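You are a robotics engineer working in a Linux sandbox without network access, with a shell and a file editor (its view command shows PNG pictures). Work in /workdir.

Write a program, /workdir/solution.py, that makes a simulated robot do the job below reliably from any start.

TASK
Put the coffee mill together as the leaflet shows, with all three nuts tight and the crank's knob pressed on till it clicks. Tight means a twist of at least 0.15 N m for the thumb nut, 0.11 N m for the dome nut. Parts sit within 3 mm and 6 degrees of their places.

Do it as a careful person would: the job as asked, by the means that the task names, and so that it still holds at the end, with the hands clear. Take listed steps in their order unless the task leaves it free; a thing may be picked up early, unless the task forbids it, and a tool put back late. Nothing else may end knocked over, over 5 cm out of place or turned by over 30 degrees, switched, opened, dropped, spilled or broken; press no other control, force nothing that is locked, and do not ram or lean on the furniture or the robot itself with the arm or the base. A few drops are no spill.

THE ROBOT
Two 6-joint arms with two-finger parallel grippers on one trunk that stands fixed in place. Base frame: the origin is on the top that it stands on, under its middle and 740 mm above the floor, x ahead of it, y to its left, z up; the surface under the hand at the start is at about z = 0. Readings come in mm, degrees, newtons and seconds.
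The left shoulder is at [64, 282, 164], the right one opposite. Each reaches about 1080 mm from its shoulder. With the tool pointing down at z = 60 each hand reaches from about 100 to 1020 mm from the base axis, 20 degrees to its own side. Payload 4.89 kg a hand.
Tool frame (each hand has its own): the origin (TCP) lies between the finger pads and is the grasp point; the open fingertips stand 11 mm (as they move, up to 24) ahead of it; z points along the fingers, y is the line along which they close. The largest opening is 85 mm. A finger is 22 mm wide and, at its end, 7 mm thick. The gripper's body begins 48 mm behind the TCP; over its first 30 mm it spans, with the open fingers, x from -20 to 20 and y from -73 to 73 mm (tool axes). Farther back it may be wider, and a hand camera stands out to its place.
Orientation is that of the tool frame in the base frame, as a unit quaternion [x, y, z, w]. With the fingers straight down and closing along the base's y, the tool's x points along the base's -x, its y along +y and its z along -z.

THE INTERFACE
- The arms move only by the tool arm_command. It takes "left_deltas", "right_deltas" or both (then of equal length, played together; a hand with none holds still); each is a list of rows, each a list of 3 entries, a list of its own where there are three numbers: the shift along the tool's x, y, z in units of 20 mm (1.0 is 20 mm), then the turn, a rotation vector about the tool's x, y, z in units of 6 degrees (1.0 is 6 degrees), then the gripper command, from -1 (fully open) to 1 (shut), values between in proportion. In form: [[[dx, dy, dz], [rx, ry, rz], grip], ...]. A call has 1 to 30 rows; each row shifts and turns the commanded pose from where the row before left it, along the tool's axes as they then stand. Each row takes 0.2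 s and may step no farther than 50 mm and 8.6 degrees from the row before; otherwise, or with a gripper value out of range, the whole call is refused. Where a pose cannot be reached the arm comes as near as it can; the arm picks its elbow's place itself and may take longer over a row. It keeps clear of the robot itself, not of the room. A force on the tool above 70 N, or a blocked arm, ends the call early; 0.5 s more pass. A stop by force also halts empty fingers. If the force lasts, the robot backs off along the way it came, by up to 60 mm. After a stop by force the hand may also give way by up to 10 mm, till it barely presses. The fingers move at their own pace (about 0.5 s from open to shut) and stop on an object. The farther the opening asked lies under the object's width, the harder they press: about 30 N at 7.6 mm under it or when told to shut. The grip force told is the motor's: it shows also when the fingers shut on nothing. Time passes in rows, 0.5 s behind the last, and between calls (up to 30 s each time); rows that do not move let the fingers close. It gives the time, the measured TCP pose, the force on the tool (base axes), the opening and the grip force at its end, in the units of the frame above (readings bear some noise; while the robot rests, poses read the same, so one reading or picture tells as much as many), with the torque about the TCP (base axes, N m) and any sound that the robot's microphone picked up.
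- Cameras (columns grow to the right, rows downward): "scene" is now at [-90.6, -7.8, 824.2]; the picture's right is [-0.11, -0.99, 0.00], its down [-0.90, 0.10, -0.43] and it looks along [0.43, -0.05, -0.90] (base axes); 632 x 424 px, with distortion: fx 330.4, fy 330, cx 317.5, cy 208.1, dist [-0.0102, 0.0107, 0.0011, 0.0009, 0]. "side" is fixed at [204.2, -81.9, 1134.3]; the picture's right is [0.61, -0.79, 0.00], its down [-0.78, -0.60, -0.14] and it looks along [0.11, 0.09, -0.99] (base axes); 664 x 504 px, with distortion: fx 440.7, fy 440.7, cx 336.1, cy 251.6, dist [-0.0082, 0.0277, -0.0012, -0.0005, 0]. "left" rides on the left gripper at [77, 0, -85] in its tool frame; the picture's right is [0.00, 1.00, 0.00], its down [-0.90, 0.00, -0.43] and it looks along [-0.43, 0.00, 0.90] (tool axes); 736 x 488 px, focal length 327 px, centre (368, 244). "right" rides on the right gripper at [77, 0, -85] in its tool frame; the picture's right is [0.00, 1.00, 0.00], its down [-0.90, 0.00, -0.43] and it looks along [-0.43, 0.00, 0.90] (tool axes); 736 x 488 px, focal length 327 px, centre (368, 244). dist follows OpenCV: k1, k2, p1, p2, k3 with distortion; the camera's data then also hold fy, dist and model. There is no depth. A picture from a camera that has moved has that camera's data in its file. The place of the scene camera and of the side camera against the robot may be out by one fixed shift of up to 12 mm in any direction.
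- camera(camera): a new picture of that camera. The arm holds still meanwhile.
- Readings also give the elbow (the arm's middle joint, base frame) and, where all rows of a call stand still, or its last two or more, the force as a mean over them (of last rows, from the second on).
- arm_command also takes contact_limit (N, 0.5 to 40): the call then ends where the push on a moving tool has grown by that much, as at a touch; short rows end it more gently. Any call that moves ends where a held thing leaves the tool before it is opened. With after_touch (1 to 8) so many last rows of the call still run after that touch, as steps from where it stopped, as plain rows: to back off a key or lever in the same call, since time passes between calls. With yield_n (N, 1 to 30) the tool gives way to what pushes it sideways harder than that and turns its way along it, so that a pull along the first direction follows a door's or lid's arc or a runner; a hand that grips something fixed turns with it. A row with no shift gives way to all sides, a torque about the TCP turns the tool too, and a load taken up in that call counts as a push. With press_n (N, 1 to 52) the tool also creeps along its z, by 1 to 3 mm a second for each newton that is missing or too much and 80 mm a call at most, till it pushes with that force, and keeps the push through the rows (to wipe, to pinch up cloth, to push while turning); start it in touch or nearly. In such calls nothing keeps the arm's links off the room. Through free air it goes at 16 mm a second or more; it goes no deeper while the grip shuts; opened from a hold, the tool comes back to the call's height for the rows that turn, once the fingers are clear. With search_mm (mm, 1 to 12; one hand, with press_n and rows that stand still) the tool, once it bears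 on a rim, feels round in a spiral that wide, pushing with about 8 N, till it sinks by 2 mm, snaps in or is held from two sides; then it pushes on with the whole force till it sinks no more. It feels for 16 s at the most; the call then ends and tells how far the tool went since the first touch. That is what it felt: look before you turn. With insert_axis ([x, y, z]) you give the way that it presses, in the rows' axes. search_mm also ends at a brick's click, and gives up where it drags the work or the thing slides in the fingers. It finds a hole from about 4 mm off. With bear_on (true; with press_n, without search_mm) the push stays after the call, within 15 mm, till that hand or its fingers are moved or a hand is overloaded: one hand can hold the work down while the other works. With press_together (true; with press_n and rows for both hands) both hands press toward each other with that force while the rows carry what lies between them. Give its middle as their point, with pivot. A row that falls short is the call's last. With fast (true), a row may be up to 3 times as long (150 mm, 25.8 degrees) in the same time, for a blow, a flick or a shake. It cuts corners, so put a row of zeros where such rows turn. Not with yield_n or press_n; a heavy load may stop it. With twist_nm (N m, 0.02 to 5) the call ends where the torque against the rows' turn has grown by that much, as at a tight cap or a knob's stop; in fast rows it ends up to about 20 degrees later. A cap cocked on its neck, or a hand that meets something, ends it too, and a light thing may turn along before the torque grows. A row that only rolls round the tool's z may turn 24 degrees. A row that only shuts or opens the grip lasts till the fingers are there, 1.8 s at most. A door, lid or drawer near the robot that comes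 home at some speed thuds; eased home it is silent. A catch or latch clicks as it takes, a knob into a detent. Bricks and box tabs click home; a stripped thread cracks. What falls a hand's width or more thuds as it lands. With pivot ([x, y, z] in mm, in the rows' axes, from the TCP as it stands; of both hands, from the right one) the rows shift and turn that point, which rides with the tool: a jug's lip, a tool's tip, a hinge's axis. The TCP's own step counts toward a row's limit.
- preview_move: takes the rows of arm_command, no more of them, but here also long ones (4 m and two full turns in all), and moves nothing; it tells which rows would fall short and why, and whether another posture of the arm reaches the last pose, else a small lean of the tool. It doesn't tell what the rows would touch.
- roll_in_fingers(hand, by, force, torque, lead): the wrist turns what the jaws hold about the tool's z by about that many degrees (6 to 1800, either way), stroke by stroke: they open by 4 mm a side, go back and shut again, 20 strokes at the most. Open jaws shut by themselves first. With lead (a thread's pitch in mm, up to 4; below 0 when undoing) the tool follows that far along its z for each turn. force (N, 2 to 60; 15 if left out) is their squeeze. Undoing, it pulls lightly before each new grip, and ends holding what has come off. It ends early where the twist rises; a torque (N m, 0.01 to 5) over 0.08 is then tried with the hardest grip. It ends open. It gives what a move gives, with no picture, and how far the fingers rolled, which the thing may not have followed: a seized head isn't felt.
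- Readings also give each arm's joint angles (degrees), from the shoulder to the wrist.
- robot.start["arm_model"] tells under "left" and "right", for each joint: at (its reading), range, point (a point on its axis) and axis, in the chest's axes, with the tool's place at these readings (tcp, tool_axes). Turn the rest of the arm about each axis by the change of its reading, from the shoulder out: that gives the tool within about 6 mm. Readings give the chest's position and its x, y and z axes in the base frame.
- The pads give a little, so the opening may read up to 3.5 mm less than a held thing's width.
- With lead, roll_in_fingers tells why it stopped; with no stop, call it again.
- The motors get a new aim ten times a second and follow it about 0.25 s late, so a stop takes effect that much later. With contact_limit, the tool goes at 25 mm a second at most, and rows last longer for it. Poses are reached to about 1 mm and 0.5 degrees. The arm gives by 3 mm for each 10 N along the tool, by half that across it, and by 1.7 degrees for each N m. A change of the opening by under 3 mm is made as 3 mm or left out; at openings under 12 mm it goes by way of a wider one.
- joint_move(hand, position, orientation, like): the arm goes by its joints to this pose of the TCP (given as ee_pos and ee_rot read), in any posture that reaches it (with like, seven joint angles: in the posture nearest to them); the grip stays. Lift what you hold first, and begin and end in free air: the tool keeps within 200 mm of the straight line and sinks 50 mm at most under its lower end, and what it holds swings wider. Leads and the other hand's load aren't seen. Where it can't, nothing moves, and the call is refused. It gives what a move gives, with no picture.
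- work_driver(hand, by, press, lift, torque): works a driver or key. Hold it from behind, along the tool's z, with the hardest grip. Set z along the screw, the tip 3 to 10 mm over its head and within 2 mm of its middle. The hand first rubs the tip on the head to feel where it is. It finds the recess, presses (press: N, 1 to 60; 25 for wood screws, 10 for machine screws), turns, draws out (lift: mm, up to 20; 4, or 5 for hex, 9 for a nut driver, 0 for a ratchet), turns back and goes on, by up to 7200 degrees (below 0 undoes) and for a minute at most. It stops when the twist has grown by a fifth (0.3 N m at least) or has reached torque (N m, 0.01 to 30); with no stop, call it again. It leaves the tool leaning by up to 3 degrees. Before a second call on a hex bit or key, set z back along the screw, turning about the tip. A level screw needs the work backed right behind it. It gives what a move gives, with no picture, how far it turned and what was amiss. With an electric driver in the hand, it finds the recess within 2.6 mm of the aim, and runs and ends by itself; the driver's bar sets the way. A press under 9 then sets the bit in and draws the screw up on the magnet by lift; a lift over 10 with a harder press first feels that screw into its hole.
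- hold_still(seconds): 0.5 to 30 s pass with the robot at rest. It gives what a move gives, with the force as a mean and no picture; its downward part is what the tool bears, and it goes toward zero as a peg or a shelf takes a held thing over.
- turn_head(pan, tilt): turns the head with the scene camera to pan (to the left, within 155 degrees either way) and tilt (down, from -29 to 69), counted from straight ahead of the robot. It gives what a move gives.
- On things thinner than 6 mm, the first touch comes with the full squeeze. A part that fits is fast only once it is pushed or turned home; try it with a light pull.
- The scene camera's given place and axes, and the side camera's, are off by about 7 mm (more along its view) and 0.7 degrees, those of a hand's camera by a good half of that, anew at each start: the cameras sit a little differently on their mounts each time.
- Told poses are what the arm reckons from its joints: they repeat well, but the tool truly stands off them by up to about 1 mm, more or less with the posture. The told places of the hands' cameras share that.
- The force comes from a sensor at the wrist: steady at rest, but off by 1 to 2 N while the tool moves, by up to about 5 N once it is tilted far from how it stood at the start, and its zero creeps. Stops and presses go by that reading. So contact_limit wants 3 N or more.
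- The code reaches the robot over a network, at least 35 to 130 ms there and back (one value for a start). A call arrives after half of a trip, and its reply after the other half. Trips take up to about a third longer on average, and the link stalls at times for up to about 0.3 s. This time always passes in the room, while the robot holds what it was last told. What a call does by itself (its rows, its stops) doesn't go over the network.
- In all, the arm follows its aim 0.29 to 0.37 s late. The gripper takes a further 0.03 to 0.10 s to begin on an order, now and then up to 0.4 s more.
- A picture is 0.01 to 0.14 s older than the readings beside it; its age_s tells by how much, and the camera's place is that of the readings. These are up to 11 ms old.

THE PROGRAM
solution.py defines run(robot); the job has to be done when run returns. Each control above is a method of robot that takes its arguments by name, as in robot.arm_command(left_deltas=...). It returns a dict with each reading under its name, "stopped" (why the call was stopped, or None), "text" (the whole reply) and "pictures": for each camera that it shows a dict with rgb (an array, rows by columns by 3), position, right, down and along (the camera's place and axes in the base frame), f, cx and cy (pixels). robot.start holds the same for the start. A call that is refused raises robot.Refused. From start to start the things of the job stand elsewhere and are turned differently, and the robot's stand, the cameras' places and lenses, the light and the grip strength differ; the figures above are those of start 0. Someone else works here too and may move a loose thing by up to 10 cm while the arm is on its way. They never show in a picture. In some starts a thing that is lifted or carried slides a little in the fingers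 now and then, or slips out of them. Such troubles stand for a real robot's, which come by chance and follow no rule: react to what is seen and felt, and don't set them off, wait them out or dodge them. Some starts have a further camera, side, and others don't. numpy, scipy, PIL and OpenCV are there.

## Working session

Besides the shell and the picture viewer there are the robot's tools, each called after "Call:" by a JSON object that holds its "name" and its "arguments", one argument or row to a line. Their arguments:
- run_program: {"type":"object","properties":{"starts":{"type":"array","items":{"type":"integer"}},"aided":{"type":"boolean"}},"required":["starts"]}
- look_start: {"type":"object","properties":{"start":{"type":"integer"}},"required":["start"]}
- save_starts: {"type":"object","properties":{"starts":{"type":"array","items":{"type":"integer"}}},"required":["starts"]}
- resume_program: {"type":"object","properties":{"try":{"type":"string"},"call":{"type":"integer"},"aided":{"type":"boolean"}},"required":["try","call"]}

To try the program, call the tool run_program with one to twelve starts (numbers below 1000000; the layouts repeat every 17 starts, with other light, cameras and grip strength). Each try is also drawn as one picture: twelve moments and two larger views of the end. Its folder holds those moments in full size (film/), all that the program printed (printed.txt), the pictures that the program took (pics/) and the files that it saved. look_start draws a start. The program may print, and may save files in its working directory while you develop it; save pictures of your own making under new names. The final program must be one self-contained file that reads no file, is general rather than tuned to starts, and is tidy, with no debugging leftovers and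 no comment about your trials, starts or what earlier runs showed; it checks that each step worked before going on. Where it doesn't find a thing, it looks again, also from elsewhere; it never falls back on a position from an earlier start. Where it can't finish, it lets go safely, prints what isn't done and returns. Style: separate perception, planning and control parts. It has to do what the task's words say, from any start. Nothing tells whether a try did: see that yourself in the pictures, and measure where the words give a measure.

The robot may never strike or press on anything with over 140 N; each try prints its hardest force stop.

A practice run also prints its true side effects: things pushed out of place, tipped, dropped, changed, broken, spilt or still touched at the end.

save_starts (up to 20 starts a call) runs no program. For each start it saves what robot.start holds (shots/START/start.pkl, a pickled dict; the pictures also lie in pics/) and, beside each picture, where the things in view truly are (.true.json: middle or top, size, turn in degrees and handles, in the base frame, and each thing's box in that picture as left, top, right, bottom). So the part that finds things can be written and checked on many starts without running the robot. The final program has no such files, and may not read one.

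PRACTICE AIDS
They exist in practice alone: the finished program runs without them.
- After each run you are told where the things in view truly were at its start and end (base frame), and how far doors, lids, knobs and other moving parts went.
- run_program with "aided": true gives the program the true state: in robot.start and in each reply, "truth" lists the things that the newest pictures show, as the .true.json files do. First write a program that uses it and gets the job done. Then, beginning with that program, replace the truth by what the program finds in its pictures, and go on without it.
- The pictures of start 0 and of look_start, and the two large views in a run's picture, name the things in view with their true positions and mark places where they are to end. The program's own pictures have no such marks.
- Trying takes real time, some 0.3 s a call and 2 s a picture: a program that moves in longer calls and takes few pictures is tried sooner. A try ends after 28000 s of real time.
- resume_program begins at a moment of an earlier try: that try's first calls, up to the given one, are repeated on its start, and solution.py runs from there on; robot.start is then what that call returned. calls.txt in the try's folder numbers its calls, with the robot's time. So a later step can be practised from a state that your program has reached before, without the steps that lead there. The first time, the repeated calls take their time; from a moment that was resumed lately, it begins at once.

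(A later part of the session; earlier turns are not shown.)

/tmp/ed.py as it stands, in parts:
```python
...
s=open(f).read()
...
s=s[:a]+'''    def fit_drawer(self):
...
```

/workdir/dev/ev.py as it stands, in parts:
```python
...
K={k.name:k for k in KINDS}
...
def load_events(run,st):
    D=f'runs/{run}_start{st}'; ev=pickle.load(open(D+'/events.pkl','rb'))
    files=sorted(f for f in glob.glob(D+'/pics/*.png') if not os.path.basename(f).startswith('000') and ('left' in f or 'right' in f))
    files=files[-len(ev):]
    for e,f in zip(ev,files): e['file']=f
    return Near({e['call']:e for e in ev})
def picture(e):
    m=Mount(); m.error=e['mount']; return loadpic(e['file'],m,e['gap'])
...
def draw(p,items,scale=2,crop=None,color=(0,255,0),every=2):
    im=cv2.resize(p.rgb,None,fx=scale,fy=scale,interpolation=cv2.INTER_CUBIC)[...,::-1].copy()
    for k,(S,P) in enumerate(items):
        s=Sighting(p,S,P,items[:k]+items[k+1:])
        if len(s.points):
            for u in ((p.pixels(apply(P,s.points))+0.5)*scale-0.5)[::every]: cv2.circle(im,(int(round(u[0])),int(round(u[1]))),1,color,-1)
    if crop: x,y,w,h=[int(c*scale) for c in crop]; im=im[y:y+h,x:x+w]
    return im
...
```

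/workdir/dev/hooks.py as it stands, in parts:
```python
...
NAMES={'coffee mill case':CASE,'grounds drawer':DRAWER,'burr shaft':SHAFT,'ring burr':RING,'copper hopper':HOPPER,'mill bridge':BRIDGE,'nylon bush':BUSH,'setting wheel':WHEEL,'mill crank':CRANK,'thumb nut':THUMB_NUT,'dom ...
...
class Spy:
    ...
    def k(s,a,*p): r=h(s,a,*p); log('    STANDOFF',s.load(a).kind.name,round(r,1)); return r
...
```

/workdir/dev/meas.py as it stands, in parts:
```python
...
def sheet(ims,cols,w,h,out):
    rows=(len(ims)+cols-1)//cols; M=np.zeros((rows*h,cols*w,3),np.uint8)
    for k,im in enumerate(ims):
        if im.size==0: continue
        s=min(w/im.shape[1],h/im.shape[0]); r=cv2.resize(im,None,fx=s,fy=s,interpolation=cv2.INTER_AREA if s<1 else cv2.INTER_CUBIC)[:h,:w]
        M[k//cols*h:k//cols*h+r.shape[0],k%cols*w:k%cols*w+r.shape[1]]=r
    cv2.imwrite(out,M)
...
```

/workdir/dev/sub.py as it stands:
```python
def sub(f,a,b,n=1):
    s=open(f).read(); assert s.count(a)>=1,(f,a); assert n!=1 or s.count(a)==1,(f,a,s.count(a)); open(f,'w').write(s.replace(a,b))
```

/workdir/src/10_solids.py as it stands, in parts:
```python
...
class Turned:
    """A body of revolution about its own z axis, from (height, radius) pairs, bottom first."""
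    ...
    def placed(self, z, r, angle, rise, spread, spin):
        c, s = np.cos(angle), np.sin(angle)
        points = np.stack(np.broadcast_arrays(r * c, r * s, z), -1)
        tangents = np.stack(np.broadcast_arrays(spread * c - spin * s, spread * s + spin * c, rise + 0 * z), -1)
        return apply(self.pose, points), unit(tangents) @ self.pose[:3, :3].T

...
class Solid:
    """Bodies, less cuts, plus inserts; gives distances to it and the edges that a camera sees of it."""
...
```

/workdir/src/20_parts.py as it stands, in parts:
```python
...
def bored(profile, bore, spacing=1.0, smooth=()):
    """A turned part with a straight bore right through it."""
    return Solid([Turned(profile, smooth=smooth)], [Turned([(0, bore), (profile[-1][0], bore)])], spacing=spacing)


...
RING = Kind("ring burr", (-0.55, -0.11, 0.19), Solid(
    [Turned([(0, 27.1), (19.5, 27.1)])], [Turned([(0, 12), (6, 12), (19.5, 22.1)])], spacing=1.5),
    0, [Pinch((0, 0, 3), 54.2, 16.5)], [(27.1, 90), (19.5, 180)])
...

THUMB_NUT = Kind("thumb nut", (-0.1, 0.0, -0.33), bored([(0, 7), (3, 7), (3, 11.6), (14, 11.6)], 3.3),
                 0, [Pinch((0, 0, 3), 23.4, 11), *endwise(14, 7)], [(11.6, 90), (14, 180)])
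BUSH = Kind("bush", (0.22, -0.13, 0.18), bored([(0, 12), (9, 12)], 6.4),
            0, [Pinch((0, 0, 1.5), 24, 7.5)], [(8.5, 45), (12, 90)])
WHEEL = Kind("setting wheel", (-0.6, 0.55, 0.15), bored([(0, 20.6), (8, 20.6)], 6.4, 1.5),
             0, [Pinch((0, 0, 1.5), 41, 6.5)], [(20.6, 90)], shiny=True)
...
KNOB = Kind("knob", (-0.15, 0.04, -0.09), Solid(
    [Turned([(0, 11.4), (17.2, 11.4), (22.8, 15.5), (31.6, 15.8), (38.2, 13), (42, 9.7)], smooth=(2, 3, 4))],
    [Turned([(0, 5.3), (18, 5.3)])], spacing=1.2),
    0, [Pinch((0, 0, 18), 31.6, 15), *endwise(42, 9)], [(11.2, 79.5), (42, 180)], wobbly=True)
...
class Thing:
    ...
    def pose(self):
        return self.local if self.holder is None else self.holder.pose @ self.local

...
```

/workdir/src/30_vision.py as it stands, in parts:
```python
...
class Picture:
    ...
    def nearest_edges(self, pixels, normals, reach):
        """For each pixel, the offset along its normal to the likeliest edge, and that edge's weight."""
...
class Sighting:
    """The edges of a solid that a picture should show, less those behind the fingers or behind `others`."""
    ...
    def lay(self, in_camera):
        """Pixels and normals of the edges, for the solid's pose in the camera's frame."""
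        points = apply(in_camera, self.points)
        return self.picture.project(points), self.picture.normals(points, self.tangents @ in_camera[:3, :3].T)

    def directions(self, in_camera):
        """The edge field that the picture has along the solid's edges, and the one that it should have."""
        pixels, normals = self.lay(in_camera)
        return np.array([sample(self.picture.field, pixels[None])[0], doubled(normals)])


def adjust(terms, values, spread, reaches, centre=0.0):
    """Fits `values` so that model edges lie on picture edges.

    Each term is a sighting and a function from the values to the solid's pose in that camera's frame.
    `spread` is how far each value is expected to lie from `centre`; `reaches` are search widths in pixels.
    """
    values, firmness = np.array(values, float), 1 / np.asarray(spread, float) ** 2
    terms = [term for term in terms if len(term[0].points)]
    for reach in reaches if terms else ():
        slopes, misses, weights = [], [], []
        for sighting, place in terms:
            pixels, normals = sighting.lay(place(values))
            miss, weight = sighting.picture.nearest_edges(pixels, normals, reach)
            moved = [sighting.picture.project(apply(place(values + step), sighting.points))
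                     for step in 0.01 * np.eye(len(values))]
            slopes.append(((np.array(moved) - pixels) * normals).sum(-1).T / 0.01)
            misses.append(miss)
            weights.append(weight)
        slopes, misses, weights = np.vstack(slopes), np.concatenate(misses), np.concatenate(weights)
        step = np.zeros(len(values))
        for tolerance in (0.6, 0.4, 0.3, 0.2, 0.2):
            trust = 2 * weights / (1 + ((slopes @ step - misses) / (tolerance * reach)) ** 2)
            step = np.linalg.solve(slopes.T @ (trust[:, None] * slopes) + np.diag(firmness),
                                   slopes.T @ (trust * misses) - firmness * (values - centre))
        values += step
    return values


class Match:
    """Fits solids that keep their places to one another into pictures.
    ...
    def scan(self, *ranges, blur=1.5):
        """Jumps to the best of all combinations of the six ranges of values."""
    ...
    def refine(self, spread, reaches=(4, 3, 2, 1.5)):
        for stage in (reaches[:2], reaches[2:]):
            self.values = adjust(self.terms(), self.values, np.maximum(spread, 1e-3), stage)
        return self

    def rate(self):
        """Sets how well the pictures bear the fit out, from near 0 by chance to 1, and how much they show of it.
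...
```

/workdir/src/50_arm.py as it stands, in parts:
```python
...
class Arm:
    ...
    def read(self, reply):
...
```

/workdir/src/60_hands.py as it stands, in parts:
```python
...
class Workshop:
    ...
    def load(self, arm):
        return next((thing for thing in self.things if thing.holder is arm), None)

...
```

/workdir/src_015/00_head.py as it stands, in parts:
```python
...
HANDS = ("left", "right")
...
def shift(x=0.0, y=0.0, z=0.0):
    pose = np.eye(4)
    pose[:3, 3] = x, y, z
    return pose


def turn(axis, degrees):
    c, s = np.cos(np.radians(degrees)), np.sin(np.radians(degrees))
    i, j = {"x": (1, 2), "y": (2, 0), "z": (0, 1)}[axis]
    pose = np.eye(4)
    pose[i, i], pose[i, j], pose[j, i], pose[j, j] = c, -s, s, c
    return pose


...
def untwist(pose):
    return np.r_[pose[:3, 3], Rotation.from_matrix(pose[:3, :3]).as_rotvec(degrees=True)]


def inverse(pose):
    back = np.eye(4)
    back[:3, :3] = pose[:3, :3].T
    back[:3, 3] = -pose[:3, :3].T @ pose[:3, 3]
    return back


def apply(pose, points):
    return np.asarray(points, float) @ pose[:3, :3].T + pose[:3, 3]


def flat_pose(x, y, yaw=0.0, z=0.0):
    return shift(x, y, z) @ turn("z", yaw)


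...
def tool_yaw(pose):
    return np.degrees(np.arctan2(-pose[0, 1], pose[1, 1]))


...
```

View /workdir/v/e.png

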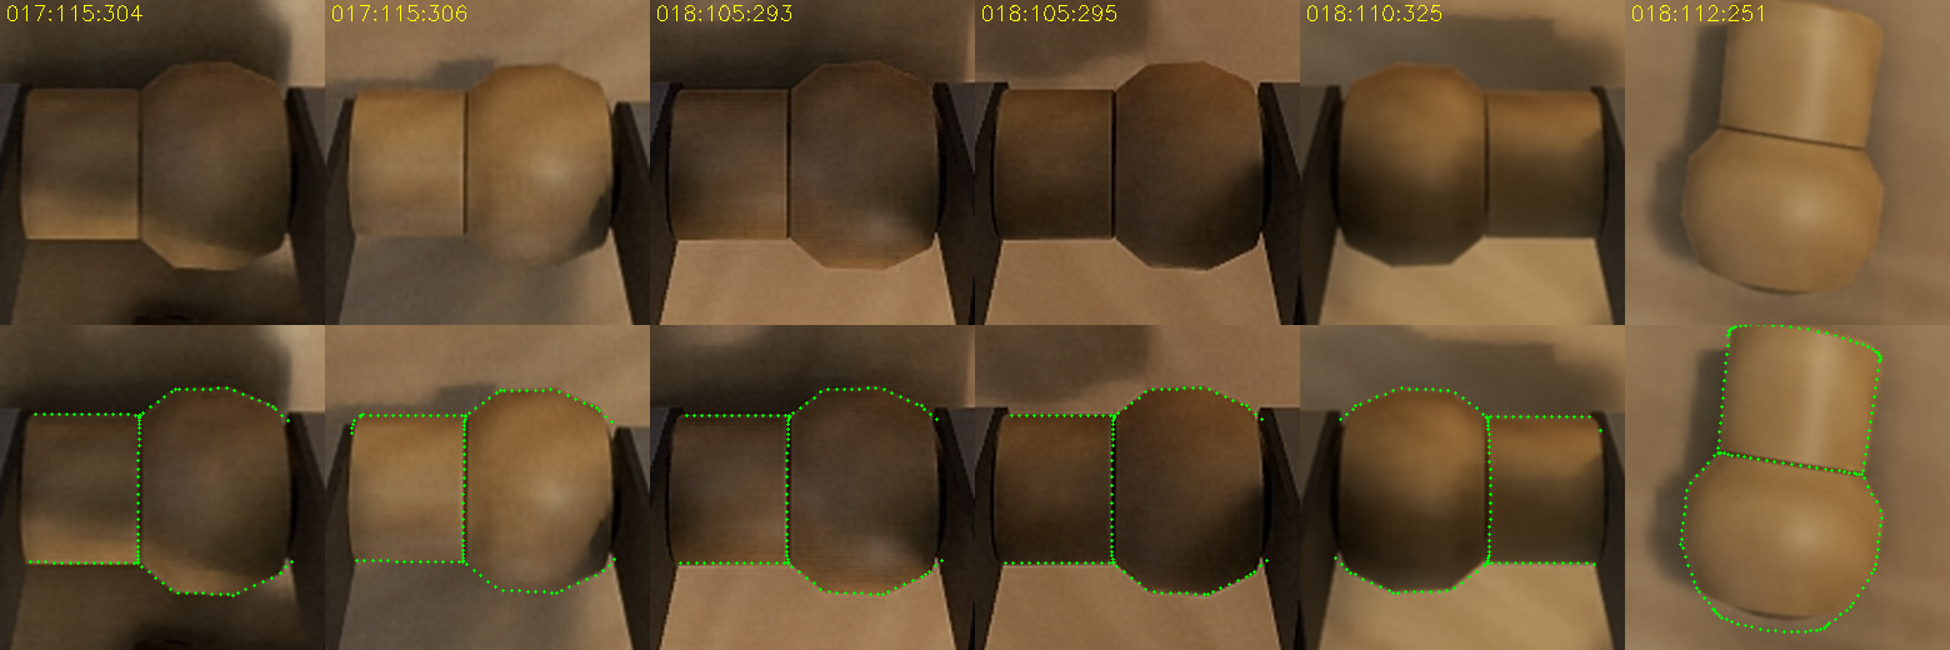

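```bash
cd /workdir && cat > /tmp/t8.py <<'EOF'
exec(open('dev/sv.py').read())
S=pickle.load(open('/tmp/knobs.pkl','rb')); S=[s for s in S if s[5]<150]; rng=np.random.default_rng(0); S=[S[i] for i in rng.permutation(len(S))[:40]]
data=[]
for run,st,c,h,v,d in S:
    e=load_events(run,st)[c]; it=placed(e); j=[j for j,(k,P,h) in enumerate(it) if k is KNOB][0]
    data.append((picture(e),it[j][1],[(k.solid,P) for i,(k,P,h) in enumerate(it) if i!=j and np.linalg.norm((P-it[j][1])[:3,3])<120],v))
def test(prof,smooth):
    sol=Solid([Turned(prof,smooth=smooth)],[Turned([(0,5.3),(18,5.3)])],spacing=1.2); r=[]
    for p,P,o,v in data:
        m=Match([(sol,P)],P,[p],o).refine((0.6,0.6,0.6,0.5,0.5,0)).rate(); r.append((m.support,v))
    r=np.array(r); return 'all %.3f side %.3f mid %.3f top %.3f'%(r[:,0].mean(),r[r[:,1]<0.4,0].mean(),r[(r[:,1]>=0.4)&(r[:,1]<0.93),0].mean(),r[r[:,1]>=0.93,0].mean())
base=[(0, 11.4), (17.2, 11.4), (22.8, 15.5), (31.6, 15.8)]
print('old',test(base+[(38.2,13),(42,9.7)],(2,3,4)))
for zc in (38,38.8,39.6,40.4):
    for rc in (12.2,12.6,13.0):
        print(zc,rc,test(base+[(zc,rc),(min(zc+1.8,41.6),7),(42,0)],(2,3,5)),flush=True)
EOF
python3 /tmp/t8.py
```

```text
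old all 0.561 side 0.651 mid 0.554 top 0.502
38 12.2 all 0.643 side 0.700 mid 0.642 top 0.594
38 12.6 all 0.721 side 0.698 mid 0.723 top 0.736
38 13.0 all 0.721 side 0.689 mid 0.717 top 0.771
38.8 12.2 all 0.629 side 0.697 mid 0.618 top 0.617
38.8 12.6 all 0.718 side 0.706 mid 0.714 top 0.750
38.8 13.0 all 0.721 side 0.710 mid 0.715 top 0.762
39.6 12.2 all 0.611 side 0.653 mid 0.596 top 0.640
39.6 12.6 all 0.684 side 0.659 mid 0.675 top 0.754
39.6 13.0 all 0.694 side 0.680 mid 0.683 top 0.760
40.4 12.2 all 0.570 side 0.616 mid 0.540 top 0.660
40.4 12.6 all 0.621 side 0.603 mid 0.596 top 0.756
40.4 13.0 all 0.616 side 0.589 mid 0.595 top 0.743
```

```bash
cd /workdir && python3 - <<'EOF'
exec(open('dev/sub.py').read())
sub('src/20_parts.py','''    [Turned([(0, 11.4), (17.2, 11.4), (22.8, 15.5), (31.6, 15.8), (38.2, 13), (42, 9.7)], smooth=(2, 3, 4))],''','''    [Turned([(0, 11.4), (17.2, 11.4), (22.8, 15.5), (31.6, 15.8), (38.5, 12.8), (40.7, 7), (42, 0)], smooth=(2, 3, 5))],''')
EOF
cat > /tmp/t9.py <<'EOF'
import sys; ARGS=sys.argv[1:]
exec(open('dev/sv.py').read())
def collect(kind,n=36):
    S=[]
    for D in sorted(glob.glob('runs/01[7-8]_start*')):
        run,st=D[5:8],int(D.split('start')[1])
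        for e in load_events(run,st).values():
            if 'after' not in e: continue
            for j,(name,h,l) in enumerate(e['after']):
                if name==kind.name and h==e['hand']:
                    it=placed(e); P=it[j][1]; T=[t for t in e['truth'] or [] if NAMES.get(t['name']) is kind and np.linalg.norm(apply(P,kind.solid.middle)-t['centre'])<2.5 and t['tilt']<2]
                    if T and P[2,2]>0.999: S.append((e,P))
    return [(picture(S[i][0]),S[i][1]) for i in np.random.default_rng(0).permutation(len(S))[:n]]
MODELS={
 'thumb':(THUMB_NUT,lambda z,r,R,b:bored([(0,7),(z,7),(z,r),(14,R)],b),[3,11.6,11.6,3.3]),
 'bush':(BUSH,lambda z,r,b:bored([(0,r),(z,r)],b),[9,12,6.4]),
 'wheel':(WHEEL,lambda z,r,b:bored([(0,r),(z,r)],b,1.5),[8,20.6,6.4]),
 'ring':(RING,lambda z,r,a,b,c:Solid([Turned([(0,r),(z,r)])],[Turned([(0,a),(b,a),(z,c)])],spacing=1.5),[19.5,27.1,12,6,22.1]),
}
for a in ARGS:
    kind,make,v=MODELS[a]; data=collect(kind); v=np.array(v,float)
    def score(v):
        sol=make(*v); return np.mean([Match([(sol,P)],P,[p]).refine((0.6,0.6,0.3,0,0,0),(2,2,1.5,1.5)).rate().support for p,P in data])
    best=score(v); print(a,len(data),'start %.3f'%best,flush=True)
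    for step in (0.5,0.5,0.25):
        for k in range(len(v)):
            for s in (step,-step):
                w=v.copy(); w[k]+=s; sc=score(w)
                if sc>best+0.002: v,best=w,sc; break
        print('  ',v,'%.3f'%best,flush=True)
EOF
export OMP_NUM_THREADS=1; (python3 /tmp/t9.py thumb bush > /tmp/o1.txt 2>&1 & python3 /tmp/t9.py wheel ring > /tmp/o2.txt 2>&1; wait); cat /tmp/o1.txt /tmp/o2.txt
```

```text
thumb 36 start 0.686
   [ 3.5 11.6 11.1  3.3] 0.768
   [ 4.  11.6 11.1  3.3] 0.782
   [ 4.25 11.6  11.1   3.3 ] 0.785
bush 25 start 0.664
   [ 8.5 12.   6.4] 0.696
   [ 8.  12.   6.4] 0.718
   [ 7.75 12.    6.4 ] 0.720
wheel 24 start 0.515
   [ 7.5 20.1  6.4] 0.530
   [ 8.  20.1  6.4] 0.532
   [ 8.   20.1   6.15] 0.535
ring 30 start 0.721
   [19.5 26.6 11.5  6.  22.1] 0.735
   [19.5 26.6 11.5  6.  22.1] 0.735
   [19.5 26.6 11.5  6.  22.1] 0.735
```

```bash
cd /workdir && python3 - <<'EOF'
exec(open('dev/sv.py').read())
E=list(load_events('018',110).values())
seen={}
for e in E:
    for t in e['truth'] or []:
        if t['name'] in NAMES: seen[t['name']]=t
for t in seen.values(): print(t['name'],t['size'],t.get('foot_top_z'),t['centre'])
EOF
cat > /tmp/t10.py <<'EOF'
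exec(open('/tmp/t9.py').read().replace('for a in ARGS:','for a in []:').replace("S.append((e,P))","S.append((e,P,T[0]))").replace("(picture(S[i][0]),S[i][1])","(picture(S[i][0]),S[i][1],S[i][2])"))
for a,vs in (('thumb',[[3,11.6,11.6,3.3],[4,11.6,11.1,3.3]]),('bush',[[9,12,6.4],[8,12,6.4]]),('wheel',[[8,20.6,6.4],[8,20.2,6.2]]),('ring',[[19.5,27.1,12,6,22.1],[19.5,26.7,11.6,6,22.1]])):
    kind,make,_=MODELS[a]; data=collect(kind,80)
    for v in vs:
        sol=make(*v); r=[]
        for p,P,t in data:
            F=flat_pose(*P[:2,3],tool_yaw(p.tool),P[2,3]); m=Match([(sol,P)],F,[p]).refine((1,0.3,0,0,0,0),(3,2,2,1.5)).rate()
            r.append([*(F[:3,:3].T@(apply(m.pose,sol.middle)-t['centre'])),m.support])
        print(a,v,len(r),np.mean(r,0).round(2),np.std(r,0).round(2))
EOF
python3 /tmp/t10.py
```

```text
coffee mill case [132.0, 132.0, 148.0] [0.0, 148.0] [321.0, -42.0, 74.0]
grounds drawer [104.0, 132.0, 45.0] [14.0, 59.0] [320.0, -61.0, 37.0]
burr shaft [34.0, 34.0, 117.0] [62.0, 179.0] [320.0, -42.0, 121.0]
ring burr [54.0, 54.0, 20.0] [80.0, 100.0] [321.0, -42.0, 90.0]
mill bridge [134.0, 24.0, 9.0] [130.0, 139.0] [320.0, -42.0, 134.0]
nylon bush [24.0, 24.0, 9.0] [139.0, 148.0] [320.0, -42.0, 143.0]
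setting wheel [42.0, 40.0, 8.0] [148.0, 156.0] [320.0, -42.0, 152.0]
mill crank [107.0, 24.0, 26.0] [157.0, 184.0] [322.0, 0.0, 171.0]
thumb nut [24.0, 24.0, 14.0] [139.0, 153.0] [376.0, -46.0, 146.0]
dome nut [26.0, 26.0, 20.0] [170.0, 190.0] [320.0, -41.0, 180.0]
crank knob [32.0, 32.0, 42.0] [167.0, 209.0] [324.0, 44.0, 188.0]
copper hopper [94.0, 92.0, 40.0] [87.0, 127.0] [322.0, -42.0, 107.0]
thumb [3, 11.6, 11.6, 3.3] 80 [-0.16  0.03  0.12  0.7 ] [0.62 0.46 0.33 0.09]
thumb [4, 11.6, 11.1, 3.3] 80 [-0.29  0.01  0.12  0.79] [0.65 0.44 0.33 0.05]
bush [9, 12, 6.4] 25 [-0.34  0.12 -0.23  0.66] [0.5  0.53 0.37 0.07]
bush [8, 12, 6.4] 25 [-0.18  0.13 -0.73  0.72] [0.54 0.53 0.37 0.07]
wheel [8, 20.6, 6.4] 24 [-0.39  0.09  0.22  0.51] [0.66 0.58 0.29 0.08]
wheel [8, 20.2, 6.2] 24 [-0.23  0.    0.22  0.53] [0.52 0.47 0.29 0.07]
ring [19.5, 27.1, 12, 6, 22.1] 30 [-0.13  0.01 -0.47  0.69] [0.44 0.51 0.51 0.05]
ring [19.5, 26.7, 11.6, 6, 22.1] 30 [-0.28  0.03 -0.47  0.73] [0.46 0.49 0.51 0.05]
```

```bash
cd /workdir && python3 - <<'EOF'
exec(open('dev/sub.py').read())
sub('src/20_parts.py','''bored([(0, 7), (3, 7), (3, 11.6), (14, 11.6)], 3.3)''','''bored([(0, 7), (4, 7), (4, 11.6), (14, 11.15)], 3.3)''')
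EOF
cat > dev/inhand.py <<'EOF'
# replays the in-hand measurement on logged carries; stores firm/slid numbers with the truth
import sys; ARGS=sys.argv[1:]
exec(open('dev/sv.py').read())
rows=[]
for D in sorted(glob.glob('runs/01[3-9]_start*'))[int(ARGS[0])::2]:
    run,st=D[5:8],int(D.split('start')[1])
    try: E=list(load_events(run,st).values())
    except Exception as x: continue
    ref={}
    for e in E:
        if 'after' not in e: continue
        for i,(name,h,l) in enumerate(e['after']):
            if h not in HANDS: ref.pop(i,None); continue
            if h!=e['hand'] or e['middle'] is None: continue
            k=K[name]; p=picture(e); tool=p.tool
            T=[t for t in e['truth'] or [] if NAMES.get(t['name']) is k]
            def M(local): return Match([(k.solid,tool@local)],shift(*apply(tool,e['middle']))@turn('z',tool_yaw(tool)),[p])
            if not T: continue
            t=min(T,key=lambda t:np.linalg.norm(apply(tool@l,k.solid.middle)-t['centre'])); tl=apply(inverse(tool),np.array(t['centre'],float))
            if i not in ref:
                m=M(e['before'][i][2]).scan(np.arange(-4,4.1,0.5),0,0,0,0,0,blur=1.0).refine((1,0.3,0,0,0,0.5*bool(k.period)),(3,2,2,1.5)).rate()
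                ref[i]=dict(p=p,local=inverse(tool)@m.pose,sup=m.support,tl=tl,tilt=t['tilt'],up=np.degrees(np.arccos(np.clip(m.pose[2,2],-1,1))),n=0); continue
            r=ref[i]; r['n']+=1
            if r['n']>2 or abs(r['up']-r['tilt'])>12 or abs(p.gap-r['p'].gap)>2: continue
            spin=0.3*bool(k.period)
            firm=M(r['local']).refine((0.15,0.2,0.15,0,0.1,spin),(2,2,1.5,1.5)).rate()
            slid=M(r['local']).scan(0,0,np.arange(-12,2.1,0.5),0,np.arange(-14,14.1,2.0),0,blur=1.0).refine((0.2,0.2,1.5,0.3,1.5,spin),(3,2,2,1.5)).rate()
            s=Sighting(r['p'],k.solid,r['p'].tool@r['local']); a,due=s.directions(inverse(r['p'].pose)@r['p'].tool@r['local']); w=np.maximum((a*due).sum(1),0)**2
            s.picture=p
            def ws(m): b,d=s.directions(inverse(p.pose)@m.pose); return (w*(b*d).sum(1)).sum()/w.sum()
            d=untwist(inverse(r['local'])@inverse(tool)@slid.pose); up=np.degrees(np.arccos(np.clip((tool@r['local'])[2,2],-1,1)))
            rows.append(dict(id=f'{run}:{st}:{e["call"]}',name=name,ref=r['sup'],firm=firm.support,slid=slid.support,wf=ws(firm),ws=ws(slid),shift=np.linalg.norm(apply(slid.pose,k.solid.middle)-apply(tool@r['local'],k.solid.middle)),tilt=np.linalg.norm(d[3:5]),tshift=np.linalg.norm(tl-r['tl']),ttilt=abs(t['tilt']-up) if up<8 else 0,shiny=k.shiny))
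pickle.dump(rows,open(f'/tmp/ih{ARGS[0]}.pkl','wb'))
EOF
export OMP_NUM_THREADS=1; (python3 dev/inhand.py 0 & python3 dev/inhand.py 1; wait); cat > /tmp/s.py <<'EOF'
import pickle
R=pickle.load(open('/tmp/ih0.pkl','rb'))+pickle.load(open('/tmp/ih1.pkl','rb')); print(len(R))
for r in sorted(R,key=lambda r:r['name']):
    real=r['tshift']>2.2 or r['ttilt']>4; called=r['slid']>r['firm']+0.06 and (r['shift']>1.5 or r['tilt']>2.5)
    if real or called: print('REAL' if real else '    ',r['id'],r['name'],'ref %.2f firm %.2f slid %.2f | wf %.2f ws %.2f | est %.1f %.1f true %.1f %.0f'%tuple(r[k] for k in 'ref firm slid wf ws shift tilt tshift ttilt'.split()))
EOF
python3 /tmp/s.py
```

```text
447
     018:105:110 bridge ref 0.62 firm 0.67 slid 0.81 | wf 0.84 ws 0.84 | est 1.6 0.9 true 2.1 1
REAL 018:109:122 burr shaft ref 0.59 firm 0.27 slid 0.67 | wf 0.28 ws 0.79 | est 2.2 5.7 true 2.1 6
     018:112:285 bush ref 0.60 firm 0.47 slid 0.56 | wf 0.59 ws 0.58 | est 0.9 4.3 true 0.4 0
REAL 017:104:52 case ref 0.79 firm 0.74 slid 0.83 | wf 0.81 ws 0.91 | est 1.4 1.1 true 2.2 1
     018:105:232 crank ref 0.75 firm 0.70 slid 0.81 | wf 0.84 ws 0.81 | est 1.7 0.6 true 0.9 1
     018:105:234 crank ref 0.75 firm 0.69 slid 0.81 | wf 0.82 ws 0.81 | est 1.7 0.6 true 1.0 0
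REAL 016:102:235 dome nut ref 0.56 firm 0.67 slid 0.69 | wf 0.67 ws 0.68 | est 0.2 1.1 true 2.8 1
REAL 017:116:287 dome nut ref 0.63 firm 0.60 slid 0.60 | wf 0.64 ws 0.64 | est 0.1 0.1 true 2.5 0
REAL 015:29:140 drawer ref 0.76 firm 0.51 slid 0.88 | wf 0.59 ws 0.96 | est 3.6 3.0 true 4.6 4
REAL 018:108:51 drawer ref 0.62 firm 0.17 slid 0.27 | wf 0.34 ws 0.39 | est 5.3 13.4 true 15.4 28
REAL 015:30:74 drawer ref 0.77 firm 0.82 slid 0.82 | wf 0.89 ws 0.89 | est 0.4 0.2 true 2.5 0
REAL 018:119:64 drawer ref 0.69 firm 0.65 slid 0.65 | wf 0.77 ws 0.76 | est 0.4 0.2 true 2.5 0
REAL 018:119:73 drawer ref 0.73 firm 0.84 slid 0.90 | wf 0.91 ws 0.93 | est 0.3 0.6 true 2.3 0
REAL 013:1:76 hopper ref 0.83 firm 0.54 slid 0.67 | wf 0.60 ws 0.74 | est 2.7 0.4 true 3.5 0
REAL 013:1:78 hopper ref 0.83 firm 0.38 slid 0.66 | wf 0.44 ws 0.75 | est 2.8 0.4 true 4.1 0
REAL 015:29:181 hopper ref 0.82 firm 0.56 slid 0.64 | wf 0.62 ws 0.74 | est 2.8 0.8 true 3.4 1
REAL 015:29:183 hopper ref 0.82 firm 0.51 slid 0.66 | wf 0.57 ws 0.77 | est 2.9 0.8 true 2.6 1
     018:105:96 hopper ref 0.64 firm 0.53 slid 0.67 | wf 0.68 ws 0.72 | est 2.0 1.5 true 1.0 0
     018:105:98 hopper ref 0.64 firm 0.52 slid 0.67 | wf 0.67 ws 0.74 | est 1.8 1.0 true 1.1 0
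REAL 015:38:117 hopper ref 0.82 firm 0.59 slid 0.60 | wf 0.67 ws 0.72 | est 2.0 0.5 true 2.3 1
REAL 017:115:306 knob ref 0.76 firm 0.43 slid 0.69 | wf 0.44 ws 0.81 | est 3.7 0.4 true 4.0 0
     018:107:342 knob ref 0.57 firm 0.70 slid 0.84 | wf 0.80 ws 0.87 | est 3.7 0.1 true 0.3 2
     018:111:354 knob ref 0.72 firm 0.31 slid 0.54 | wf 0.30 ws 0.59 | est 9.1 15.5 true 1.7 2
     018:111:356 knob ref 0.72 firm 0.30 slid 0.52 | wf 0.28 ws 0.52 | est 11.9 10.3 true 1.9 0
REAL 018:119:348 knob ref 0.72 firm 0.74 slid 0.76 | wf 0.80 ws 0.80 | est 0.1 1.0 true 2.2 1
REAL 018:112:90 ring burr ref 0.77 firm 0.39 slid 0.62 | wf 0.43 ws 0.72 | est 0.7 5.8 true 2.4 1
REAL 018:112:92 ring burr ref 0.77 firm 0.33 slid 0.48 | wf 0.41 ws 0.56 | est 1.4 7.4 true 2.7 1
     013:12:75 ring burr ref 0.69 firm 0.65 slid 0.72 | wf 0.72 ws 0.80 | est 1.9 0.2 true 0.7 0
     016:101:120 ring burr ref 0.45 firm 0.53 slid 0.79 | wf 0.74 ws 0.77 | est 1.2 6.1 true 1.6 1
     017:116:115 ring burr ref 0.76 firm 0.71 slid 0.77 | wf 0.81 ws 0.87 | est 2.6 1.1 true 0.9 0
     018:119:111 ring burr ref 0.70 firm 0.73 slid 0.79 | wf 0.83 ws 0.89 | est 2.3 2.7 true 1.0 0
     013:1:193 setting wheel ref 0.56 firm 0.60 slid 0.67 | wf 0.70 ws 0.72 | est 0.7 4.4 true 0.7 0
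     018:105:205 setting wheel ref 0.47 firm 0.27 slid 0.35 | wf 0.45 ws 0.52 | est 0.7 4.7 true 0.5 0
     017:106:254 setting wheel ref 0.51 firm 0.31 slid 0.44 | wf 0.51 ws 0.59 | est 0.9 3.1 true 0.3 0
     018:107:259 setting wheel ref 0.55 firm 0.36 slid 0.46 | wf 0.53 ws 0.62 | est 0.3 4.0 true 0.1 0
     018:111:229 setting wheel ref 0.64 firm 0.48 slid 0.56 | wf 0.51 ws 0.54 | est 8.8 1.3 true 1.0 1
     018:111:238 setting wheel ref 0.54 firm 0.43 slid 0.51 | wf 0.67 ws 0.70 | est 0.3 3.1 true 1.0 0
     018:119:251 setting wheel ref 0.52 firm 0.40 slid 0.49 | wf 0.61 ws 0.67 | est 0.3 3.3 true 1.0 0
     018:111:171 thumb nut ref 0.82 firm 0.18 slid 0.72 | wf 0.17 ws 0.76 | est 2.6 1.7 true 2.1 0
REAL 018:111:177 thumb nut ref 0.82 firm 0.14 slid 0.81 | wf 0.15 ws 0.88 | est 4.5 0.6 true 4.8 0
```

```bash
cd /workdir && cat > /tmp/t11.py <<'EOF'
exec(open('dev/sv.py').read())
tiles=[]
for run,st,cs,kind in (('018',111,(352,354,356),KNOB),('018',112,(88,90,92),RING)):
    E=load_events(run,st); ref=None
    for c in cs:
        e=E[c]; p=picture(e); l=[l for n,h,l in e['after'] if n==kind.name][0]; ref=l if ref is None else ref
        print(c,e['call'],e['gap'],[(t['centre'],t['tilt']) for t in e['truth'] if NAMES.get(t['name']) is kind],apply(p.tool@ref,kind.solid.middle).round(1))
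        tiles.append(draw(p,[(kind.solid,p.tool@ref)],3,(283,220,170,170) if kind is KNOB else (238,180,260,260),every=3))
sheet(tiles,3,500,500,'v/e.png')
EOF
python3 /tmp/t11.py
```

```text
352 352 31.5 [([331.0, -301.0, 21.0], 0)] [ 331.1 -301.1   21.6]
354 354 31.2 [([347.0, -147.0, 222.0], 2)] [ 347.1 -146.7  221. ]
356 356 31.2 [([349.0, -148.0, 222.0], 18)] [ 348.  -148.4  221.2]
88 88 53.5 [([315.0, -289.0, 10.0], 0)] [ 314.2 -289.3    9.8]
90 90 52.8 [([261.0, -80.0, 200.0], 1)] [259.1 -81.5 200.1]
92 92 52.8 [([261.0, -79.0, 108.0], 5)] [258.9 -80.5 108.6]
```

View /workdir/v/e.png

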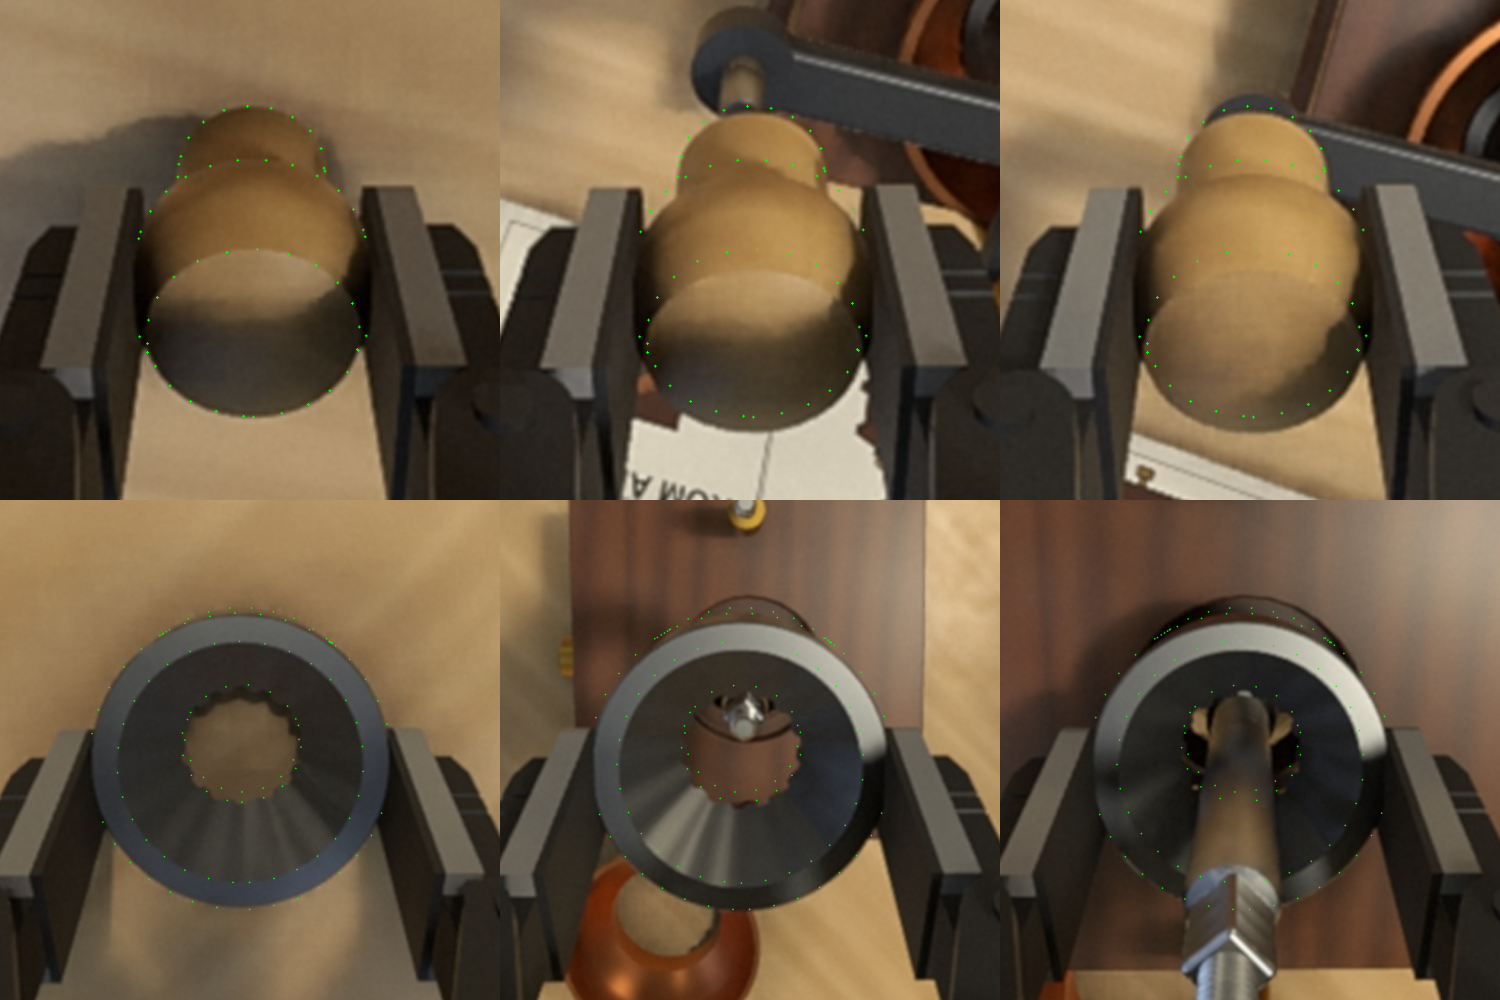

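```bash
cd /workdir && python3 - <<'EOF'
exec(open('dev/sub.py').read())
sub('src/30_vision.py','''def adjust(terms,''','''class Imprint:
    """The edges of a solid just where a picture shows them, so that small moves can be told in later pictures."""

    def __init__(self, picture, solid, pose):
        sighting, in_camera = Sighting(picture, solid, pose), inverse(picture.pose) @ pose
        self.samples = sighting.points, sighting.tangents
        if len(sighting.points):
            pixels, normals = sighting.lay(in_camera)
            offsets, weights = picture.nearest_edges(pixels, normals, 2)
            depths = apply(in_camera, sighting.points)[:, 2]
            points = sighting.points + (offsets * depths / picture.focal)[:, None] * normals @ in_camera[:2, :3]
            self.samples = points[weights > 0.35], sighting.tangents[weights > 0.35]

    def edges(self, eye):
        return self.samples


def adjust(terms,''')
s=open('dev/inhand.py').read()
a=s.index("            spin=0.3"); b=s.index("pickle.dump")
s=s[:a]+'''            spin=0.3*bool(k.period); imp=Imprint(r['p'],k.solid,r['p'].tool@r['local'])
            def MI(): return Match([(imp,tool@r['local'])],shift(*apply(tool,e['middle']))@turn('z',tool_yaw(tool)),[p])
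            sp=np.arange(-3,3.1,0.5)
            ms=[MI().refine((0.15,0.2,0.15,0,0.1,spin),(2,2,1.5,1.5)).rate(),
                MI().scan(sp,0,sp,0,(-3,0,3),0,blur=1.0).refine((1,0.2,1,0.3,1.5,spin),(3,2,2,1.5)).rate(),
                MI().scan(np.arange(-6,6.1,1),0,np.arange(-12,4.1,1),0,np.arange(-14,14.1,2.0),0,blur=1.2).refine((1,0.2,1,0.3,1.5,spin),(3,2,2,1.5)).rate()]
            up=np.degrees(np.arccos(np.clip((tool@r['local'])[2,2],-1,1))); m0=apply(r['local'],k.solid.middle); Rt=turn('z',-tool_yaw(tool))[:3,:3]@tool[:3,:3]
            rows.append(dict(id=f'{run}:{st}:{e["call"]}',name=name,n=ms[0].extent,sup=[m.support for m in ms],est=[Rt@(apply(inverse(tool)@m.pose,k.solid.middle)-m0) for m in ms],tilt=[np.linalg.norm(untwist(inverse(r['local'])@inverse(tool)@m.pose)[3:5]) for m in ms],true=Rt@(tl-r['tl']),ttilt=abs(t['tilt']-up) if up<8 else 0))
'''+s[b:]
open('dev/inhand2.py','w').write(s)
EOF
export OMP_NUM_THREADS=1; (python3 dev/inhand2.py 0 & python3 dev/inhand2.py 1; wait); cat > /tmp/s.py <<'EOF'
import pickle,numpy as np
R=pickle.load(open('/tmp/ih0.pkl','rb'))+pickle.load(open('/tmp/ih1.pkl','rb')); print(len(R),'min n',sorted((r['n'],r['name']) for r in R)[:8])
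f=lambda v:'('+' '.join('%.1f'%x for x in v)+')'
for r in sorted(R,key=lambda r:r['name']):
    real=np.linalg.norm(r['true'])>2.6 or r['ttilt']>4; called=max(r['sup'][1:])>r['sup'][0]+0.05
    if real or called: print('REAL' if real else '    ',r['id'],r['name'][:7],r['n'],'sup %.2f %.2f %.2f'%tuple(r['sup']),'near',f(r['est'][1][::2]),'%.1f'%r['tilt'][1],'far',f(r['est'][2][::2]),'%.1f'%r['tilt'][2],'true',f(r['true'][::2]),'%.0f'%r['ttilt'])
print(np.percentile([r['sup'][0] for r in R],[1,5,10,50]))
EOF
python3 /tmp/s.py
```

```text
447 min n [(54, 'dome nut'), (61, 'dome nut'), (63, 'dome nut'), (63, 'dome nut'), (63, 'dome nut'), (63, 'dome nut'), (63, 'dome nut'), (64, 'dome nut')]
REAL 018:109:122 burr sh 248 sup 0.22 0.67 0.68 near (3.9 -0.3) 3.8 far (5.3 -0.9) 2.9 true (1.3 -1.7) 6
     017:104:199 bush 145 sup 0.61 0.69 0.69 near (-0.1 3.2) 0.1 far (-0.1 3.0) 0.1 true (-0.2 -0.3) 1
     018:111:218 bush 128 sup 0.68 0.75 0.74 near (-0.2 -0.1) 4.3 far (-0.5 0.4) 4.4 true (-0.3 -0.8) 0
     015:29:129 case 465 sup 0.80 0.85 0.85 near (-0.0 -0.7) 0.6 far (-0.0 -0.7) 0.6 true (0.3 -0.2) 1
     017:104:52 case 486 sup 0.73 0.83 0.83 near (0.0 -1.4) 1.2 far (0.0 -1.4) 1.2 true (0.7 -1.8) 1
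     018:110:63 case 480 sup 0.80 0.87 0.87 near (0.0 -0.9) 0.8 far (0.0 -0.9) 0.8 true (-0.1 -1.1) 1
     013:1:250 dome nu 65 sup 0.61 0.59 0.68 near (-1.0 1.0) 0.1 far (-6.1 -8.8) 3.3 true (0.5 0.1) 0
REAL 016:102:235 dome nu 75 sup 0.71 0.70 0.70 near (0.5 -0.4) 0.6 far (0.7 -0.4) 0.4 true (-2.7 -0.4) 1
     015:30:264 dome nu 66 sup 0.49 0.74 0.74 near (-1.5 2.5) 0.3 far (-1.5 2.5) 0.3 true (-0.4 0.0) 0
     018:119:298 dome nu 71 sup 0.49 0.57 0.48 near (-0.9 1.6) 0.3 far (-3.0 -11.8) 0.1 true (-0.0 0.3) 0
REAL 015:29:140 drawer 317 sup 0.47 0.95 0.95 near (-0.3 -4.1) 3.1 far (-0.3 -4.1) 3.1 true (-0.4 -4.4) 4
REAL 018:108:51 drawer 269 sup 0.29 0.39 0.50 near (0.6 -2.7) 3.2 far (3.0 4.7) 11.7 true (6.4 14.0) 28
REAL 013:1:76 hopper 297 sup 0.51 0.70 0.71 near (0.1 -3.1) 0.5 far (0.7 -2.1) 1.6 true (1.1 -3.3) 0
REAL 013:1:78 hopper 295 sup 0.34 0.72 0.72 near (0.1 -3.1) 0.6 far (0.0 -3.1) 0.6 true (0.7 -4.1) 0
REAL 015:29:181 hopper 272 sup 0.52 0.72 0.69 near (-0.2 -3.1) 1.2 far (0.2 -1.9) 1.2 true (0.1 -3.2) 1
REAL 015:29:183 hopper 274 sup 0.58 0.76 0.76 near (-0.1 -3.0) 1.0 far (-0.1 -3.1) 1.0 true (0.4 -2.2) 1
     017:104:107 hopper 281 sup 0.62 0.70 0.70 near (0.2 -1.0) 0.5 far (0.2 -1.0) 0.5 true (0.5 -0.5) 0
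     017:104:109 hopper 282 sup 0.59 0.70 0.70 near (0.3 -1.1) 0.7 far (0.3 -1.1) 0.7 true (0.2 -0.3) 0
     015:38:117 hopper 286 sup 0.44 0.71 0.71 near (-0.4 -1.5) 0.7 far (-0.4 -1.5) 0.7 true (-0.3 -2.2) 1
     017:116:140 hopper 272 sup 0.69 0.79 0.79 near (0.3 -0.9) 0.6 far (0.3 -0.9) 0.6 true (0.7 -0.0) 1
     018:119:127 hopper 284 sup 0.59 0.63 0.66 near (-0.4 0.8) 0.3 far (0.2 0.8) 1.1 true (0.7 -0.6) 0
REAL 017:115:306 knob 147 sup 0.41 0.71 0.67 near (-0.1 -4.0) 0.6 far (-0.2 -3.8) 1.3 true (-0.1 -4.0) 0
     018:111:354 knob 156 sup 0.34 0.71 0.55 near (0.6 1.8) 2.1 far (2.0 -12.4) 16.0 true (-0.2 1.6) 2
     018:111:356 knob 157 sup 0.33 0.71 0.71 near (0.9 1.9) 2.3 far (0.9 2.0) 2.2 true (1.3 1.4) 0
     018:112:90 ring bu 291 sup 0.69 0.79 0.79 near (2.0 -2.1) 1.4 far (2.0 -2.1) 1.4 true (2.1 -0.3) 1
REAL 018:112:92 ring bu 290 sup 0.51 0.64 0.64 near (1.9 -1.0) 0.7 far (1.9 -1.0) 0.7 true (2.2 -0.9) 1
     018:105:205 setting 105 sup 0.31 0.43 0.49 near (3.0 -2.4) 3.3 far (4.8 -4.8) 1.7 true (-0.5 0.0) 0
     017:106:254 setting 109 sup 0.40 0.47 0.48 near (3.0 -2.8) 0.2 far (4.6 -4.8) 1.8 true (0.2 0.3) 0
     018:111:229 setting 101 sup 0.52 0.71 0.71 near (-1.1 -0.1) 2.5 far (-1.1 -0.2) 0.3 true (-0.8 -0.0) 1
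     015:29:241 thumb n 104 sup 0.71 0.77 0.77 near (1.1 -1.8) 1.2 far (1.7 -2.5) 0.5 true (-0.4 0.2) 0
     018:112:254 thumb n 93 sup 0.69 0.76 0.76 near (0.2 -0.4) 2.2 far (0.6 -0.9) 2.0 true (-0.8 0.1) 0
     018:112:256 thumb n 92 sup 0.66 0.75 0.74 near (1.9 -2.4) 1.5 far (2.6 -3.2) 0.6 true (-1.5 0.2) 0
     013:12:116 thumb n 130 sup 0.65 0.70 0.71 near (1.1 -1.8) 0.9 far (1.8 -2.6) 0.3 true (0.1 0.2) 0
     013:9:108 thumb n 98 sup 0.66 0.71 0.73 near (1.7 -2.6) 0.0 far (2.4 -3.3) 0.5 true (0.8 -0.1) 0
     018:111:171 thumb n 97 sup 0.18 0.75 0.75 near (0.4 -2.9) 1.1 far (1.6 -4.3) 3.3 true (0.3 -2.0) 0
REAL 018:111:177 thumb n 97 sup 0.14 0.80 0.82 near (0.3 -4.6) 0.4 far (2.5 -7.1) 2.4 true (0.1 -4.8) 0
[0.31680092 0.51062603 0.60587827 0.74795085]
```

```bash
cd /workdir && cat runs/01[3578]_*/log.txt | grep STANDOFF | awk '{n=$4; if($5 !~ /^-?[0-9]/) n=$4"_"$5; a[n]=a[n]" "$NF} END{for(k in a) print k":"a[k]}' | cut -c1-330
```

```text
hopper: 1.2 -0.1 0.7 1.0 -0.3 1.9 0.4 14.4 1.8 0.2 0.1 2.4 0.8 0.6 1.2 1.0 0.9 2.7 2.3
burr_shaft: 0.4 0.8 1.0 0.6 1.4 0.8 0.5 0.6 1.3 0.9 1.8 -0.1 1.5 0.6 0.5 0.6 0.4 2.0
ring_burr: 1.0 0.6 0.4 1.2 0.3 5.4 2.1 -0.1 0.4 1.0 2.8 2.5 6.0 1.5 1.1 0.7 1.3 0.7 0.2 3.6 -0.1 2.7 1.7
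dome_nut: 7.8 9.5 5.7 25.0 4.0 10.7 10.4 10.5 8.9 6.9 6.6 6.4 5.2 5.8 6.2 6.0 6.3 5.3 6.7 6.6 6.2 5.5 6.3 6.8
bush: -0.4 0.2 -0.1 1.4 0.5 1.0 -0.5 -0.3 1.1 0.5 0.8 0.0 -0.2 -0.3 -0.3
knob: 1.5 1.0 -0.2 -1.6 -6.7 -16.3 -19.0 1.4 0.9 0.4 -0.5 2.6 2.9 -0.2 5.1 -34.4 -0.0 1.2 -0.1
crank: 12.0 2.3 -0.2 8.0 -1.5 10.8 1.2 -0.3 -0.6 0.0 0.6 -1.1 -0.1 -0.2 0.0 0.1 0.8 1.6
thumb_nut: 5.1 5.6 6.0 5.8 5.9 5.1 6.2 5.0 6.0 8.0 5.6 6.1 6.0 9.2 5.7 6.2 5.4 5.5 6.7 7.6 5.9 6.4 6.9 4.8 5.4 5.8 7.6 5.9 4.3 6.1 8.8 6.2
bridge: 16.2 -2.2 0.3 27.9 28.0 -0.2 -2.1 -1.2 0.2 0.2 -0.1 0.5 0.0 25.9 25.9 14.6 -4.7 0.4 0.5 0.1 0.8 -1.2 1.9
setting_wheel: 0.2 -0.3 -0.2 0.7 0.0 1.5 -0.3 -0.6 1.5 1.3 0.2 0.3 -0.2 -0.3 0.4
```

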